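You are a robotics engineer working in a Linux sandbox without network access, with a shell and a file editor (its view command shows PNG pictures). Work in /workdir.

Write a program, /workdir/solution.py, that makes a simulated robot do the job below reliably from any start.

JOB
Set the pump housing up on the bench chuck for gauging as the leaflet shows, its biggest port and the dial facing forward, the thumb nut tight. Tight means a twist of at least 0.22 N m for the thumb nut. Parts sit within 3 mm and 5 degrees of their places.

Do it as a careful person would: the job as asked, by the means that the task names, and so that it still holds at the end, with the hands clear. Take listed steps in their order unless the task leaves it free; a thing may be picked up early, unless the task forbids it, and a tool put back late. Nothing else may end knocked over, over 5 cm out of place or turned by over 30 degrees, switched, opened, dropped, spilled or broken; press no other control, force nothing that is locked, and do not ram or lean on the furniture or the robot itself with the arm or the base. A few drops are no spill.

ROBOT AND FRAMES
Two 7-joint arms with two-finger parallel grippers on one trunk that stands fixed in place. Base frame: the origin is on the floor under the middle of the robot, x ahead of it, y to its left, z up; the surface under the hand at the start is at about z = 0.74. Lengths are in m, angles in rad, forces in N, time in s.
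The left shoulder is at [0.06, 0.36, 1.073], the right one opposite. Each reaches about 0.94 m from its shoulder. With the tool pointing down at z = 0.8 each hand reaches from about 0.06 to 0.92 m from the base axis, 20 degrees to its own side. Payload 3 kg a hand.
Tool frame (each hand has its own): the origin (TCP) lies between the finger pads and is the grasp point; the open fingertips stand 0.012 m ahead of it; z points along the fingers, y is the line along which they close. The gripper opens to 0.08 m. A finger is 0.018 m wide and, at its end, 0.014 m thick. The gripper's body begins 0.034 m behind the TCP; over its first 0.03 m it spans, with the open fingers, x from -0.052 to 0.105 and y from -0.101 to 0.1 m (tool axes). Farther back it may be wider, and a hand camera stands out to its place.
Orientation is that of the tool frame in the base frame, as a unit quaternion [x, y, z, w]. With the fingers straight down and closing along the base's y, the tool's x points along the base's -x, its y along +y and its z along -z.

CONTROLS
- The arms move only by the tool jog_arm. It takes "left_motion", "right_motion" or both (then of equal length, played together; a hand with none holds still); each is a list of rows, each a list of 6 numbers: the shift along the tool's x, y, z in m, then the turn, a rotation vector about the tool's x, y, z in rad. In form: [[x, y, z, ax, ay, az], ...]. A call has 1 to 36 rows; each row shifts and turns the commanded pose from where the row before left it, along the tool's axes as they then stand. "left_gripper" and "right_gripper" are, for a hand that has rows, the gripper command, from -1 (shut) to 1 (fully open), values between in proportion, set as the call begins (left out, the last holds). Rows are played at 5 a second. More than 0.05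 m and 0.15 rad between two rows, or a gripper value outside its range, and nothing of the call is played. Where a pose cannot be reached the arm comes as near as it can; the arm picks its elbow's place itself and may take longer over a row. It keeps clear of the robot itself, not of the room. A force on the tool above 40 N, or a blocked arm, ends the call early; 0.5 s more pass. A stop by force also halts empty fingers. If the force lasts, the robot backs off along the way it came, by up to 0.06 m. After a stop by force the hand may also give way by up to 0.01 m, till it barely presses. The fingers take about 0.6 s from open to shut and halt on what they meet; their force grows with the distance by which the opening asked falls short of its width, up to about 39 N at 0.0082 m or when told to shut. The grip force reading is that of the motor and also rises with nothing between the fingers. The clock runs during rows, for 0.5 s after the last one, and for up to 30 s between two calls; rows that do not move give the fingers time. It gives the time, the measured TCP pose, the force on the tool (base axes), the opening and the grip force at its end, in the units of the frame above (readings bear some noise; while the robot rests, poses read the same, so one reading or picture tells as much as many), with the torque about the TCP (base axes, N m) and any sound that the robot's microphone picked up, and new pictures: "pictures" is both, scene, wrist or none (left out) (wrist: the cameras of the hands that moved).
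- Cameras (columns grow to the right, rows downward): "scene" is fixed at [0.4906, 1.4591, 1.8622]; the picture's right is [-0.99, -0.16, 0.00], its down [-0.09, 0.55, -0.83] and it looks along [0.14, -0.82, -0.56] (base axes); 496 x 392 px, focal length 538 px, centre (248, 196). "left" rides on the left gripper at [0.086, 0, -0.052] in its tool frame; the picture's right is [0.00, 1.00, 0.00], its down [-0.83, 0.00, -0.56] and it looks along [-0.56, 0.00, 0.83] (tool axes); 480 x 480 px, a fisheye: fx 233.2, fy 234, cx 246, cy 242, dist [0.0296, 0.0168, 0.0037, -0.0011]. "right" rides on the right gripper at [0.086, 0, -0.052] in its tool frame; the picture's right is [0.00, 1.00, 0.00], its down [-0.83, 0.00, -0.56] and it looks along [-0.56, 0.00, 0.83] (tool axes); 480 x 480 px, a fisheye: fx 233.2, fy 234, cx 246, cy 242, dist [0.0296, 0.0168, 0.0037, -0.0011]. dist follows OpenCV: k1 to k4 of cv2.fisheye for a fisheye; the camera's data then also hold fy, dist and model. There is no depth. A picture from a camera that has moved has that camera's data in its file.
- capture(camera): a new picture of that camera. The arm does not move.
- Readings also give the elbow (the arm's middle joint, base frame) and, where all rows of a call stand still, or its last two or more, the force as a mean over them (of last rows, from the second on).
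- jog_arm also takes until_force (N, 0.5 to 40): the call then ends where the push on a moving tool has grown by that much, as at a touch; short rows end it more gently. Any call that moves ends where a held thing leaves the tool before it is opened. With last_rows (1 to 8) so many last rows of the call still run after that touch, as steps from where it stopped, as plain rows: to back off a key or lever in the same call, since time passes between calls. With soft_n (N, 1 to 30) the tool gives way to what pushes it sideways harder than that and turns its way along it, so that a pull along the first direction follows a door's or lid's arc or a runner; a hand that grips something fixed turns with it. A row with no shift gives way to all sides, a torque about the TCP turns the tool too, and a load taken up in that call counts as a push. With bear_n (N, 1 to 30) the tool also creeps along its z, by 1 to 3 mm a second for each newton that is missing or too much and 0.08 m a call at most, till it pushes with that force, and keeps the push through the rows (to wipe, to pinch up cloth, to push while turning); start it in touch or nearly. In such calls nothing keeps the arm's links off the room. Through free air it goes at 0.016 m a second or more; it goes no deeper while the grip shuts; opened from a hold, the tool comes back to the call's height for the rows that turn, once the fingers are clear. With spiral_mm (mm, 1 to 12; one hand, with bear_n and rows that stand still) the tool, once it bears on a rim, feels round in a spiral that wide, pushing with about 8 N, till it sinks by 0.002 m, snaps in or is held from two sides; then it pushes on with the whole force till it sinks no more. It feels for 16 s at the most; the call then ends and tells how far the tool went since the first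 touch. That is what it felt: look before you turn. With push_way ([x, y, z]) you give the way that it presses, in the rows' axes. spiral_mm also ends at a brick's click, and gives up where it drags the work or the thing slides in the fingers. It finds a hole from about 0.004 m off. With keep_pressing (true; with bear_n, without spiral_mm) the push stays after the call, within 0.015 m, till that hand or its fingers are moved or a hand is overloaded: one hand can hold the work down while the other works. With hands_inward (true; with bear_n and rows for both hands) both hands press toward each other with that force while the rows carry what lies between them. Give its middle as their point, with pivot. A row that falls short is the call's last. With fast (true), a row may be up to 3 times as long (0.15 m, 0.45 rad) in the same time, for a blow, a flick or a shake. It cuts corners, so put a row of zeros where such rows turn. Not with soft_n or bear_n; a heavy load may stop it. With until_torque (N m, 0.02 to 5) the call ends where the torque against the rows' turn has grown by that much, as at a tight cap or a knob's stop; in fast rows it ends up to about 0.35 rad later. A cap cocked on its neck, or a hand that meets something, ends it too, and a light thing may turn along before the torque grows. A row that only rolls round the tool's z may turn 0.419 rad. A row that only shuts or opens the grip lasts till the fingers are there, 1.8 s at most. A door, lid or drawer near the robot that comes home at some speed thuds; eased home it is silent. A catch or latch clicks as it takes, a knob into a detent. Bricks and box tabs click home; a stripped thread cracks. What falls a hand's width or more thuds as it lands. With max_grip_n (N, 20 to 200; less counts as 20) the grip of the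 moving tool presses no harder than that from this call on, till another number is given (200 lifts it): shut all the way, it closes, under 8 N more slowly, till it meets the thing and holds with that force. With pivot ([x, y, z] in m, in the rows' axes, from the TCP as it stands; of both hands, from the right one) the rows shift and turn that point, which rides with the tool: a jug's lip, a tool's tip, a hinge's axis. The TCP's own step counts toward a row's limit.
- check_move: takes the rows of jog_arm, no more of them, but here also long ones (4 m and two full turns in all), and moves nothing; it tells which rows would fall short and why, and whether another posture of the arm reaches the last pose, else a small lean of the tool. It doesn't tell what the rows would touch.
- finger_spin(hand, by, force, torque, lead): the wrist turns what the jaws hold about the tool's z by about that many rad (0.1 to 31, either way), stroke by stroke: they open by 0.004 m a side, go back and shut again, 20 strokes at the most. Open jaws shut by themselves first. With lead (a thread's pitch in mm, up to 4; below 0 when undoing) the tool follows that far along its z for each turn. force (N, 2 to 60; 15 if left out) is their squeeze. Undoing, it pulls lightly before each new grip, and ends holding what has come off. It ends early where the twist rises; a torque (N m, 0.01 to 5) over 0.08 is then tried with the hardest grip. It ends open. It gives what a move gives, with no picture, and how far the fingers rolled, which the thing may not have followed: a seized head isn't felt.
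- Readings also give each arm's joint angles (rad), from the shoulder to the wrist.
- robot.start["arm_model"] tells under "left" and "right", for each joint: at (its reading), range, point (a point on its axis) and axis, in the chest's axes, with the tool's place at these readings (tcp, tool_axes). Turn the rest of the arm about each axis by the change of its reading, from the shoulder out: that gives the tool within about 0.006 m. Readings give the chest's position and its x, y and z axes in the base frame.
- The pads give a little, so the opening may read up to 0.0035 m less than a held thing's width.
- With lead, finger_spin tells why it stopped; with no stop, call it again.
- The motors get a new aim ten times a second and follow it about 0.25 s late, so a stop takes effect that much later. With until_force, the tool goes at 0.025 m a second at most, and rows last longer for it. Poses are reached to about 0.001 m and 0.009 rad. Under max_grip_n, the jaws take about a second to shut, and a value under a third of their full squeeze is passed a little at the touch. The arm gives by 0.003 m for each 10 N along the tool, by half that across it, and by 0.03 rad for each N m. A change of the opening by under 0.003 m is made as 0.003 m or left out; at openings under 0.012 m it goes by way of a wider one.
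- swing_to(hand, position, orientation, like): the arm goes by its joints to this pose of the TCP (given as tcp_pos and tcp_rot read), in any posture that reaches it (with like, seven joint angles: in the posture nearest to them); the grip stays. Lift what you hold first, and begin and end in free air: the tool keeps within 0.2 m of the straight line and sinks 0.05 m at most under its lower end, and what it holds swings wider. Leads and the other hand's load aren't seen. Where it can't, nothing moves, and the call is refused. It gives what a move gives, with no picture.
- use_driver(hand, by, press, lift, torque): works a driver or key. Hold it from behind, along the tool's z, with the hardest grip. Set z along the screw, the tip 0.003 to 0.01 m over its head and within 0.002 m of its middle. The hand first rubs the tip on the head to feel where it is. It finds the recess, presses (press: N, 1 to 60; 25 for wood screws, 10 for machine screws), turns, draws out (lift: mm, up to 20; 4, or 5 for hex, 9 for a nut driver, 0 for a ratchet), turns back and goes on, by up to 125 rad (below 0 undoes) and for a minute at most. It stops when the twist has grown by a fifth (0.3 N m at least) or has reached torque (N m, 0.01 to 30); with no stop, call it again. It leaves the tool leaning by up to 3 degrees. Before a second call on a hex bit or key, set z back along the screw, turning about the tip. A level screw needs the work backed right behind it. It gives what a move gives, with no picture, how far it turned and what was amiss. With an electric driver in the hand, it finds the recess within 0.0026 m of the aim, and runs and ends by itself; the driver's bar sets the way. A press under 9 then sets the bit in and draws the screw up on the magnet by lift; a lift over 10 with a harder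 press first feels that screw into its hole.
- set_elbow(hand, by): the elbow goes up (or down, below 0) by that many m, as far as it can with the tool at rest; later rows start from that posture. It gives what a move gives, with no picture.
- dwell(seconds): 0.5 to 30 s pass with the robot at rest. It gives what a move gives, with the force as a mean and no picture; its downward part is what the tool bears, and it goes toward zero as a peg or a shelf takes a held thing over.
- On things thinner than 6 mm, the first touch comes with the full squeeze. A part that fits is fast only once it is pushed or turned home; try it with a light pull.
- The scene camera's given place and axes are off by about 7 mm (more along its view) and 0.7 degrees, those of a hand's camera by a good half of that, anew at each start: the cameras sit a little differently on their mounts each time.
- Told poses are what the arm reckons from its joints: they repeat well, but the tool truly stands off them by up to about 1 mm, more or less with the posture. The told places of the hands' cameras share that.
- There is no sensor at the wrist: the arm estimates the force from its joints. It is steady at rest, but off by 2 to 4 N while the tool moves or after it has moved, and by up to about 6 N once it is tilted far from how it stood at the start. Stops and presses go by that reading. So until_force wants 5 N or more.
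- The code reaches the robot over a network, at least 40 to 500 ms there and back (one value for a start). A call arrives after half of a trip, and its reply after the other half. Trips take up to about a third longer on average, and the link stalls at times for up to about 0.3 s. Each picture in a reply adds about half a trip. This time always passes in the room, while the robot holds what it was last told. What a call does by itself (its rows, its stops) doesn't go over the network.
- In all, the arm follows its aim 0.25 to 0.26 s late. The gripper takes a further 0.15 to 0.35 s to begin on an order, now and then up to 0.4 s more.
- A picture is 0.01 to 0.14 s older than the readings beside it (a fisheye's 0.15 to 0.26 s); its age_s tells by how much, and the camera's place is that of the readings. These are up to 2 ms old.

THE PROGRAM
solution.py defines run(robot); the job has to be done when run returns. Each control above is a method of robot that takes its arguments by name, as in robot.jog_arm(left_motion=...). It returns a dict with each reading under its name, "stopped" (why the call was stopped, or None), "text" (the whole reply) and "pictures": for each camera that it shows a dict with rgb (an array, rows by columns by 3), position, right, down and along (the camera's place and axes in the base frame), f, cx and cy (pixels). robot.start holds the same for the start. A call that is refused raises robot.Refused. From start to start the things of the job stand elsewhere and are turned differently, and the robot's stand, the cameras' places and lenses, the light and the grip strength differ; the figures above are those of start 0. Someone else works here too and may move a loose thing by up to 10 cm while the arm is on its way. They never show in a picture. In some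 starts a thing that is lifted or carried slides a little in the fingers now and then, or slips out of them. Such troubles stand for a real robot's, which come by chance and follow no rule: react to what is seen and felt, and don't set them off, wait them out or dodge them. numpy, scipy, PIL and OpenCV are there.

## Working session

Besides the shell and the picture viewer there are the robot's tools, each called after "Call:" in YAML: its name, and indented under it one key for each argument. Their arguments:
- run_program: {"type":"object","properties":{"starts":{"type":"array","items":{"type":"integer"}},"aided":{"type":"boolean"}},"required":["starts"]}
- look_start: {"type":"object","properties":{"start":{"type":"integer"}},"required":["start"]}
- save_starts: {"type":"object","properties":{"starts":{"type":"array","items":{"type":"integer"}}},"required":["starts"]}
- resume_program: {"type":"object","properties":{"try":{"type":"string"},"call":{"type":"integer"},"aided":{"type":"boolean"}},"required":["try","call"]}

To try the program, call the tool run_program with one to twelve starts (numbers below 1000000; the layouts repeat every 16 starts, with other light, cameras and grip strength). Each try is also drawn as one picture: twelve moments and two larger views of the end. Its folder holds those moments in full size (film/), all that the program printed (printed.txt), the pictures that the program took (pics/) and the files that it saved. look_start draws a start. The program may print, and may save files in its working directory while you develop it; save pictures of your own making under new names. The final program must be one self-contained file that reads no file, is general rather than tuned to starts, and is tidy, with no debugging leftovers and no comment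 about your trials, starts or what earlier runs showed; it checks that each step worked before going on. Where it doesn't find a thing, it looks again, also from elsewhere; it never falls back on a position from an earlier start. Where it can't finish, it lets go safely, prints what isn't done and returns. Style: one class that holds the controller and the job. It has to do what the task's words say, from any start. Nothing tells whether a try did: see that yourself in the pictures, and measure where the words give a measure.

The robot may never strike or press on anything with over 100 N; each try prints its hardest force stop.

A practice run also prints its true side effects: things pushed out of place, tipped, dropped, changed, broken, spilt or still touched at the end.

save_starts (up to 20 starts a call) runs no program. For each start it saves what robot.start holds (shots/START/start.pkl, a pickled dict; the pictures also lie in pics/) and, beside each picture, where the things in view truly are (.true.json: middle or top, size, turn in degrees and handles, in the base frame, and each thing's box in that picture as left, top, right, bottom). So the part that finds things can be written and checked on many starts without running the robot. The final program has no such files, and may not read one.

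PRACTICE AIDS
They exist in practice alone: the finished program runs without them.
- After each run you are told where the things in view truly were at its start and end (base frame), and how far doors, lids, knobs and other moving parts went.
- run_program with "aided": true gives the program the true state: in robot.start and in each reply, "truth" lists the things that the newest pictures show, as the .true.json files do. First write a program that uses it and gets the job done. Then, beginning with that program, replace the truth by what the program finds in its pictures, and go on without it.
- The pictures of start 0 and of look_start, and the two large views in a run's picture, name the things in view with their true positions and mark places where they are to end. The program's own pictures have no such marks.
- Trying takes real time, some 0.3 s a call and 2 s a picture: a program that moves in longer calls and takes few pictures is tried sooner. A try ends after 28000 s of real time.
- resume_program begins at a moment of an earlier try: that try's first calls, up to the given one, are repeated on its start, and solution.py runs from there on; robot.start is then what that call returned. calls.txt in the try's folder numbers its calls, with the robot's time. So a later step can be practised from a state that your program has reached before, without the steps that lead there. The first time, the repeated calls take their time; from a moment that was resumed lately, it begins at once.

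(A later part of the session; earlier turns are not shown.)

Call:
run_program:
  starts: [283,284,285,286,287,288,289,290,291,292,293,294]

```text
start 283: the program ran to its end; ended at 580 s after 211 calls; force stops 0; side effects: none; picture: runs/057_start283/film.png
truly, at the start (base frame, m): top jaw middle [0.601, 0.202, 0.754], turned -111.0 degrees; top jaw middle [0.695, 0.138, 0.754], turned -115.0 degrees; top jaw middle [0.766, 0.19, 0.754], turned -100.0 degrees; pump housing middle [0.765, 0.403, 0.784], turned -101.0 degrees; setting disc middle [0.634, -0.117, 0.775], turned -68.0 degrees; gauge arm middle [0.743, -0.25, 0.747], turned -59.0 degrees; dial gauge middle [0.838, -0.167, 0.802], turned -82.0 degrees; thumb nut middle [0.623, -0.224, 0.754], turned -93.0 degrees; gauge rest middle [0.838, -0.167, 0.765], turned -82.0 degrees
truly, at the end (base frame, m): top jaw middle [0.775, 0.046, 0.827], turned 60.0 degrees; top jaw middle [0.775, -0.006, 0.827], turned -59.0 degrees; top jaw middle [0.73, 0.02, 0.827], turned 179.0 degrees; pump housing middle [0.758, 0.019, 0.874], turned -102.0 degrees; setting disc middle [0.761, 0.019, 0.899], turned 171.0 degrees; gauge arm middle [0.76, -0.029, 0.972], turned -90.0 degrees; dial gauge middle [0.759, 0.02, 0.991], turned -90.0 degrees; thumb nut middle [0.76, -0.077, 0.993], turned -118.0 degrees
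Setback: something has been moved.
The set-up is complete.

start 284: the program ran to its end; ended at 709 s after 254 calls; force stops 0; side effects: none; picture: runs/057_start284/film.png
truly, at the start (base frame, m): top jaw middle [0.58, 0.199, 0.754], turned -76.0 degrees; top jaw middle [0.554, 0.102, 0.754], turned -107.0 degrees; top jaw middle [0.855, 0.225, 0.754], turned -101.0 degrees; pump housing middle [0.748, 0.391, 0.784], turned -43.0 degrees; setting disc middle [0.591, -0.087, 0.775], turned -71.0 degrees; gauge arm middle [0.712, -0.215, 0.747], turned -56.0 degrees; dial gauge middle [0.845, -0.292, 0.802], turned -73.0 degrees; thumb nut middle [0.6, -0.211, 0.754], turned -76.0 degrees
truly, at the end (base frame, m): top jaw middle [0.73, 0.02, 0.827], turned -179.0 degrees; top jaw middle [0.775, 0.046, 0.827], turned 60.0 degrees; top jaw middle [0.775, -0.006, 0.827], turned -60.0 degrees; pump housing middle [0.758, 0.02, 0.874], turned -102.0 degrees; setting disc middle [0.761, 0.02, 0.899], turned 139.0 degrees; gauge arm middle [0.76, -0.029, 0.972], turned -90.0 degrees; dial gauge middle [0.76, 0.02, 0.991], turned -90.0 degrees; thumb nut middle [0.76, -0.077, 0.993], turned -100.0 degrees
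The set-up is complete.

start 285: the program ran to its end; ended at 710 s after 250 calls; force stops 0; side effects: none; picture: runs/057_start285/film.png
truly, at the start (base frame, m): top jaw middle [0.601, 0.142, 0.754], turned -105.0 degrees; top jaw middle [0.662, 0.134, 0.754], turned -79.0 degrees; top jaw middle [0.744, 0.14, 0.754], turned -95.0 degrees; pump housing middle [0.747, 0.359, 0.784], turned -69.0 degrees; setting disc middle [0.612, -0.055, 0.775], turned -92.0 degrees; gauge arm middle [0.746, -0.19, 0.747], turned -85.0 degrees; dial gauge middle [0.826, -0.243, 0.802], turned -94.0 degrees; thumb nut middle [0.665, -0.198, 0.754], turned -80.0 degrees; gauge rest middle [0.826, -0.243, 0.765], turned -94.0 degrees
truly, at the end (base frame, m): top jaw middle [0.775, 0.046, 0.827], turned 61.0 degrees; top jaw middle [0.73, 0.02, 0.827], turned 180.0 degrees; top jaw middle [0.775, -0.006, 0.827], turned -60.0 degrees; pump housing middle [0.758, 0.019, 0.874], turned -103.0 degrees; setting disc middle [0.76, 0.019, 0.899], turned -92.0 degrees; gauge arm middle [0.76, -0.029, 0.972], turned -90.0 degrees; dial gauge middle [0.759, 0.02, 0.991], turned -90.0 degrees; thumb nut middle [0.76, -0.077, 0.993], turned -105.0 degrees
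Setback: the top jaw slipped out of the fingers.
Setback: the pump housing slipped out of the fingers.
Setback: the pump housing slipped out of the fingers.
The set-up is complete.

start 286: the program ran to its end; ended at 596 s after 203 calls; force stops 0; side effects: none; picture: runs/057_start286/film.png
truly, at the start (base frame, m): top jaw middle [0.699, 0.14, 0.754], turned -86.0 degrees; top jaw middle [0.809, 0.244, 0.754], turned -68.0 degrees; top jaw middle [0.815, 0.145, 0.754], turned -83.0 degrees; pump housing middle [0.719, 0.388, 0.784], turned -109.0 degrees; setting disc middle [0.605, -0.097, 0.775], turned -91.0 degrees; gauge arm middle [0.634, -0.208, 0.747], turned -52.0 degrees; dial gauge middle [0.83, -0.306, 0.802], turned -68.0 degrees; thumb nut middle [0.721, -0.242, 0.754], turned -62.0 degrees; gauge rest middle [0.831, -0.306, 0.765], turned -68.0 degrees
truly, at the end (base frame, m): top jaw middle [0.775, 0.046, 0.827], turned 61.0 degrees; top jaw middle [0.73, 0.02, 0.827], turned -180.0 degrees; top jaw middle [0.775, -0.006, 0.827], turned -60.0 degrees; pump housing middle [0.758, 0.02, 0.874], turned -102.0 degrees; setting disc middle [0.761, 0.02, 0.899], turned 28.0 degrees; gauge arm middle [0.76, -0.029, 0.972], turned -90.0 degrees; dial gauge middle [0.76, 0.02, 0.991], turned -90.0 degrees; thumb nut middle [0.76, -0.077, 0.993], turned -88.0 degrees
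Setback: something has been moved.
The set-up is complete.

start 287: the program ran to its end; ended at 621 s after 227 calls; force stops 0; side effects: none; picture: runs/057_start287/film.png
truly, at the start (base frame, m): top jaw middle [0.614, 0.252, 0.754], turned -53.0 degrees; top jaw middle [0.637, 0.103, 0.754], turned -114.0 degrees; top jaw middle [0.702, 0.277, 0.754], turned -94.0 degrees; pump housing middle [0.681, 0.389, 0.784], turned -84.0 degrees; setting disc middle [0.596, -0.136, 0.775], turned -121.0 degrees; gauge arm middle [0.755, -0.189, 0.747], turned -100.0 degrees; dial gauge middle [0.843, -0.262, 0.802], turned -104.0 degrees; thumb nut middle [0.628, -0.282, 0.754], turned -87.0 degrees
truly, at the end (base frame, m): top jaw middle [0.73, 0.02, 0.827], turned -180.0 degrees; top jaw middle [0.775, -0.006, 0.827], turned -60.0 degrees; top jaw middle [0.775, 0.046, 0.827], turned 60.0 degrees; pump housing middle [0.758, 0.02, 0.874], turned -102.0 degrees; setting disc middle [0.76, 0.02, 0.899], turned 28.0 degrees; gauge arm middle [0.76, -0.029, 0.972], turned -90.0 degrees; dial gauge middle [0.76, 0.02, 0.991], turned -90.0 degrees; thumb nut middle [0.76, -0.077, 0.993], turned -113.0 degrees
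The set-up is complete.

start 288: the program ran to its end; ended at 552 s after 196 calls; force stops 0; side effects: none; picture: runs/057_start288/film.png
truly, at the start (base frame, m): top jaw middle [0.648, 0.136, 0.754], turned -103.0 degrees; top jaw middle [0.645, 0.24, 0.754], turned -100.0 degrees; top jaw middle [0.829, 0.204, 0.754], turned -87.0 degrees; pump housing middle [0.637, 0.36, 0.784], turned -83.0 degrees; setting disc middle [0.607, -0.072, 0.775], turned -71.0 degrees; gauge arm middle [0.696, -0.225, 0.747], turned -65.0 degrees; dial gauge middle [0.802, -0.271, 0.802], turned -81.0 degrees; thumb nut middle [0.665, -0.365, 0.754], turned -125.0 degrees; gauge rest middle [0.802, -0.271, 0.765], turned -81.0 degrees
truly, at the end (base frame, m): top jaw middle [0.775, 0.046, 0.827], turned 60.0 degrees; top jaw middle [0.73, 0.02, 0.827], turned 180.0 degrees; top jaw middle [0.775, -0.006, 0.827], turned -60.0 degrees; pump housing middle [0.758, 0.019, 0.874], turned -102.0 degrees; setting disc middle [0.761, 0.02, 0.899], turned 154.0 degrees; gauge arm middle [0.76, -0.029, 0.972], turned -90.0 degrees; dial gauge middle [0.76, 0.02, 0.991], turned -90.0 degrees; thumb nut middle [0.76, -0.077, 0.993], turned -149.0 degrees
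The set-up is complete.

start 289: the program ran to its end; ended at 633 s after 219 calls; force stops 0; side effects: none; picture: runs/057_start289/film.png
truly, at the start (base frame, m): top jaw middle [0.629, 0.095, 0.754], turned -120.0 degrees; top jaw middle [0.795, 0.229, 0.754], turned -95.0 degrees; top jaw middle [0.69, 0.173, 0.754], turned -51.0 degrees; pump housing middle [0.632, 0.364, 0.784], turned -64.0 degrees; setting disc middle [0.574, -0.127, 0.775], turned -91.0 degrees; gauge arm middle [0.793, -0.205, 0.747], turned -121.0 degrees; dial gauge middle [0.816, -0.323, 0.802], turned -85.0 degrees; thumb nut middle [0.583, -0.324, 0.754], turned -91.0 degrees
truly, at the end (base frame, m): top jaw middle [0.73, 0.02, 0.827], turned -180.0 degrees; top jaw middle [0.775, 0.046, 0.827], turned 60.0 degrees; top jaw middle [0.775, -0.006, 0.827], turned -60.0 degrees; pump housing middle [0.758, 0.019, 0.874], turned -102.0 degrees; setting disc middle [0.76, 0.02, 0.899], turned 104.0 degrees; gauge arm middle [0.76, -0.029, 0.972], turned -90.0 degrees; dial gauge middle [0.76, 0.02, 0.991], turned -90.0 degrees; thumb nut middle [0.76, -0.077, 0.993], turned -117.0 degrees
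The set-up is complete.

start 290: the program ran to its end; ended at 622 s after 211 calls; force stops 0; side effects: none; picture: runs/057_start290/film.png
truly, at the start (base frame, m): top jaw middle [0.595, 0.218, 0.754], turned -66.0 degrees; top jaw middle [0.58, 0.139, 0.754], turned -83.0 degrees; top jaw middle [0.666, 0.196, 0.754], turned -86.0 degrees; pump housing middle [0.651, 0.384, 0.784], turned -69.0 degrees; setting disc middle [0.579, -0.062, 0.775], turned -96.0 degrees; gauge arm middle [0.671, -0.177, 0.747], turned -98.0 degrees; dial gauge middle [0.801, -0.303, 0.802], turned -109.0 degrees; thumb nut middle [0.703, -0.356, 0.754], turned -103.0 degrees; gauge rest middle [0.801, -0.303, 0.765], turned -109.0 degrees
truly, at the end (base frame, m): top jaw middle [0.775, -0.006, 0.827], turned -60.0 degrees; top jaw middle [0.73, 0.02, 0.827], turned -180.0 degrees; top jaw middle [0.775, 0.046, 0.827], turned 60.0 degrees; pump housing middle [0.758, 0.02, 0.874], turned -102.0 degrees; setting disc middle [0.761, 0.021, 0.899], turned 130.0 degrees; gauge arm middle [0.76, -0.029, 0.972], turned -90.0 degrees; dial gauge middle [0.76, 0.02, 0.991], turned -90.0 degrees; thumb nut middle [0.76, -0.077, 0.993], turned -132.0 degrees
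Setback: the pump housing slipped out of the fingers.
The set-up is complete.

start 291: the program ran to its end; ended at 557 s after 202 calls; force stops 0; side effects: none; picture: runs/057_start291/film.png
truly, at the start (base frame, m): top jaw middle [0.575, 0.189, 0.754], turned -90.0 degrees; top jaw middle [0.639, 0.195, 0.754], turned -104.0 degrees; top jaw middle [0.714, 0.186, 0.754], turned -88.0 degrees; pump housing middle [0.79, 0.371, 0.784], turned -54.0 degrees; setting disc middle [0.602, -0.121, 0.775], turned -104.0 degrees; gauge arm middle [0.681, -0.259, 0.747], turned -89.0 degrees; dial gauge middle [0.813, -0.297, 0.802], turned -64.0 degrees; thumb nut middle [0.572, -0.248, 0.754], turned -68.0 degrees; gauge rest middle [0.814, -0.297, 0.765], turned -64.0 degrees
truly, at the end (base frame, m): top jaw middle [0.73, 0.02, 0.827], turned -180.0 degrees; top jaw middle [0.775, 0.046, 0.827], turned 60.0 degrees; top jaw middle [0.775, -0.006, 0.827], turned -60.0 degrees; pump housing middle [0.758, 0.02, 0.874], turned -102.0 degrees; setting disc middle [0.761, 0.021, 0.899], turned 75.0 degrees; gauge arm middle [0.76, -0.029, 0.972], turned -90.0 degrees; dial gauge middle [0.76, 0.02, 0.991], turned -90.0 degrees; thumb nut middle [0.76, -0.077, 0.993], turned -95.0 degrees
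The set-up is complete.

start 292: the program ran to its end; ended at 659 s after 233 calls; force stops 0; side effects: none; picture: runs/057_start292/film.png
truly, at the start (base frame, m): top jaw middle [0.583, 0.169, 0.754], turned -114.0 degrees; top jaw middle [0.684, 0.181, 0.754], turned -81.0 degrees; top jaw middle [0.761, 0.201, 0.754], turned -49.0 degrees; pump housing middle [0.707, 0.355, 0.784], turned -99.0 degrees; setting disc middle [0.611, -0.107, 0.775], turned -126.0 degrees; gauge arm middle [0.702, -0.245, 0.747], turned -109.0 degrees; dial gauge middle [0.828, -0.217, 0.802], turned -83.0 degrees; thumb nut middle [0.681, -0.358, 0.754], turned -123.0 degrees
truly, at the end (base frame, m): top jaw middle [0.775, 0.046, 0.827], turned 60.0 degrees; top jaw middle [0.775, -0.006, 0.827], turned -59.0 degrees; top jaw middle [0.73, 0.02, 0.827], turned 180.0 degrees; pump housing middle [0.757, 0.019, 0.874], turned -103.0 degrees; setting disc middle [0.76, 0.019, 0.899], turned 84.0 degrees; gauge arm middle [0.76, -0.029, 0.972], turned -90.0 degrees; dial gauge middle [0.76, 0.02, 0.991], turned -90.0 degrees; thumb nut middle [0.76, -0.077, 0.993], turned -150.0 degrees
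Setback: something has been moved.
The set-up is complete.

start 293: the program ran to its end; ended at 610 s after 211 calls; force stops 0; side effects: none; picture: runs/057_start293/film.png
truly, at the start (base frame, m): top jaw middle [0.624, 0.223, 0.754], turned -98.0 degrees; top jaw middle [0.694, 0.147, 0.754], turned -87.0 degrees; top jaw middle [0.71, 0.222, 0.754], turned -51.0 degrees; pump housing middle [0.832, 0.374, 0.784], turned -55.0 degrees; setting disc middle [0.597, -0.113, 0.775], turned -72.0 degrees; gauge arm middle [0.779, -0.231, 0.747], turned -101.0 degrees; dial gauge middle [0.856, -0.3, 0.802], turned -83.0 degrees; thumb nut middle [0.618, -0.196, 0.754], turned -89.0 degrees; gauge rest middle [0.856, -0.3, 0.765], turned -83.0 degrees
truly, at the end (base frame, m): top jaw middle [0.775, 0.046, 0.827], turned 60.0 degrees; top jaw middle [0.775, -0.006, 0.827], turned -60.0 degrees; top jaw middle [0.73, 0.02, 0.827], turned -180.0 degrees; pump housing middle [0.758, 0.02, 0.874], turned -102.0 degrees; setting disc middle [0.761, 0.021, 0.899], turned 108.0 degrees; gauge arm middle [0.76, -0.029, 0.972], turned -90.0 degrees; dial gauge middle [0.76, 0.02, 0.991], turned -90.0 degrees; thumb nut middle [0.76, -0.077, 0.993], turned -115.0 degrees
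Setback: something has been moved.
The set-up is complete.

start 294: the program ran to its end; ended at 750 s after 237 calls; force stops 0; side effects: none; picture: runs/057_start294/film.png
truly, at the start (base frame, m): top jaw middle [0.607, 0.191, 0.754], turned -85.0 degrees; top jaw middle [0.657, 0.231, 0.754], turned -108.0 degrees; top jaw middle [0.779, 0.153, 0.754], turned -88.0 degrees; pump housing middle [0.809, 0.391, 0.784], turned -81.0 degrees; setting disc middle [0.637, -0.133, 0.775], turned -109.0 degrees; gauge arm middle [0.729, -0.242, 0.747], turned -75.0 degrees; dial gauge middle [0.824, -0.288, 0.802], turned -74.0 degrees; thumb nut middle [0.742, -0.356, 0.754], turned -96.0 degrees; gauge rest middle [0.825, -0.288, 0.765], turned -74.0 degrees
truly, at the end (base frame, m): top jaw middle [0.73, 0.02, 0.827], turned 180.0 degrees; top jaw middle [0.775, 0.046, 0.827], turned 60.0 degrees; top jaw middle [0.775, -0.006, 0.827], turned -60.0 degrees; pump housing middle [0.758, 0.02, 0.874], turned -102.0 degrees; setting disc middle [0.76, 0.02, 0.899], turned 131.0 degrees; gauge arm middle [0.76, -0.029, 0.972], turned -90.0 degrees; dial gauge middle [0.76, 0.02, 0.991], turned -90.0 degrees; thumb nut middle [0.76, -0.077, 0.993], turned -121.0 degrees
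Setback: the pump housing slipped out of the fingers.
The set-up is complete.
```

```bash
cd /workdir; cmp solution.py dev/solution_v9.py && echo same; sed -n 1,30p solution.py; grep -nE "open\(|pickle|truth|import |^class |# " solution.py | cut -c1-150
```

```text
same
"""Sets a pump housing up on a bench chuck for gauging.

The parts are found by fitting edge models to the pictures of the hand cameras. Each part is
picked up, lined up with its seat in one picture that shows both, pressed home and checked.
"""
from functools import lru_cache
from itertools import compress, product, takewhile
from types import SimpleNamespace

import cv2
import numpy as np
from numpy.lib.stride_tricks import sliding_window_view
from scipy.optimize import least_squares
from scipy.spatial import ConvexHull
from scipy.spatial.transform import Rotation

MM = 0.001
DEGREE = np.pi / 180
X, Y, Z = np.eye(3)


# ---------------------------------------------------------------- frames

def unit(vector):
    vector = np.asarray(vector, float)
    return vector / (np.linalg.norm(vector, axis=-1, keepdims=True) + 1e-12)


def frame(position=(0, 0, 0), rotation=None):
    pose = np.eye(4)
6:from functools import lru_cache
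7:from itertools import compress, product, takewhile
8:from types import SimpleNamespace
10:import cv2
11:import numpy as np
12:from numpy.lib.stride_tricks import sliding_window_view
13:from scipy.optimize import least_squares
14:from scipy.spatial import ConvexHull
15:from scipy.spatial.transform import Rotation
22:# ---------------------------------------------------------------- frames
84:# ---------------------------------------------------------------- shapes (drawn in mm)
85:# An edge point is a row: place, direction, the way to its darker side (or zeros), and the
86:# signed radius of the rod whose outline it stands for (or zero).
180:# ---------------------------------------------------------------- the things of the job and the hand (mm, degrees)
325:# The right wrist has its handle on the other side of the fingers.
330:# ---------------------------------------------------------------- seeing
333:# Log ratios of red and of blue to green, less those of the bench.
661:# ---------------------------------------------------------------- ways to hold and to lay the parts
664:# For each way that a part can lie, the direction in its own frame that then points up.
791:# ---------------------------------------------------------------- the robot and its job
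798:# How far, in mm, each part travels from first meeting its seat till it is home.
800:# Expected errors, in mm and degrees: of a thing that stands flat, lies anyhow or is well known,
801:# and, in the tool's axes, of one that is held as it was gripped or has slid.
807:# Likenesses: under the first a thing has gone, under the second it is not made out, over the third it is there.
823:class GaugingSetUp:
852:    # ------------------------------------------------------------ the scene as known
942:    # ------------------------------------------------------------ what the arms can reach
1069:    # ------------------------------------------------------------ moving
1147:    # ------------------------------------------------------------ looking
1295:    # ------------------------------------------------------------ getting to know the bench
1380:    # ------------------------------------------------------------ choosing how to hold a part
1538:    # ------------------------------------------------------------ handling a part
1740:    # ------------------------------------------------------------ the job
```

View /workdir/runs/057_start285/film.png

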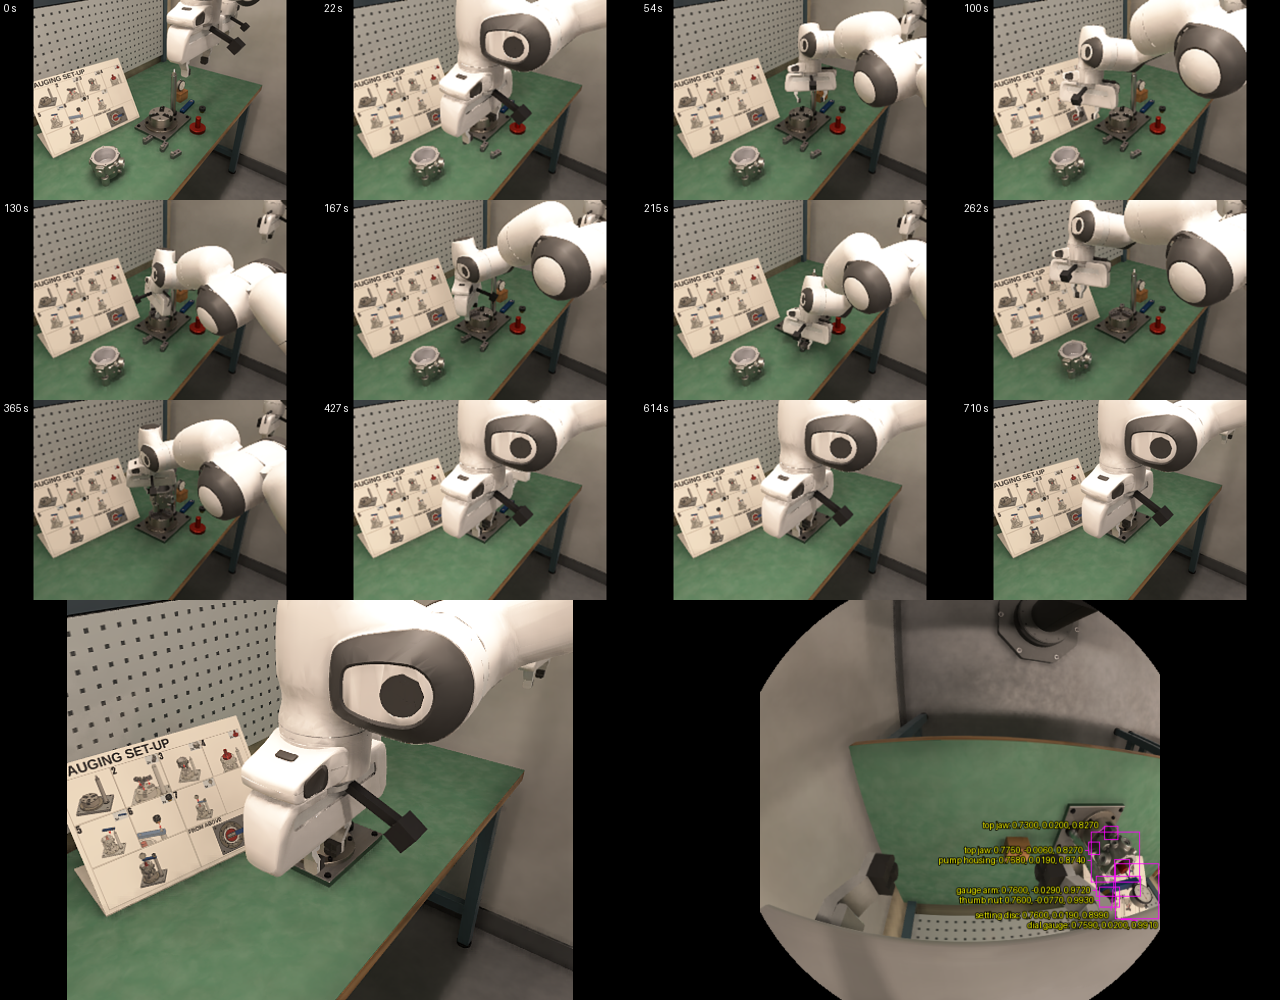

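```bash
cd /workdir/runs; echo "complete: $(cat 056_*/printed.txt 057_*/printed.txt | grep -c 'set-up is complete')"; echo "tries with slips: $(grep -l slipped 056_*/printed.txt 057_*/printed.txt | wc -l)"; cat 056_*/printed.txt 057_*/printed.txt | sort | uniq -c; grep -h "stops so far" 035_*/replies.txt 040_*/replies.txt 042_*/replies.txt 044_*/replies.txt 051_*/replies.txt 2>/dev/null | sort -u; for d in 056_* 057_*; do cmp -s $d/solution.py ../solution.py || echo "differs $d"; done
```

```text
complete: 24
tries with slips: 7
      6 Setback: something has been moved.
      1 Setback: the dial gauge slipped out of the fingers.
      6 Setback: the pump housing slipped out of the fingers.
      1 Setback: the thumb nut slipped out of the fingers.
      4 Setback: the top jaw slipped out of the fingers.
     24 The set-up is complete.
stops so far: 1, the hardest at 40 N
```

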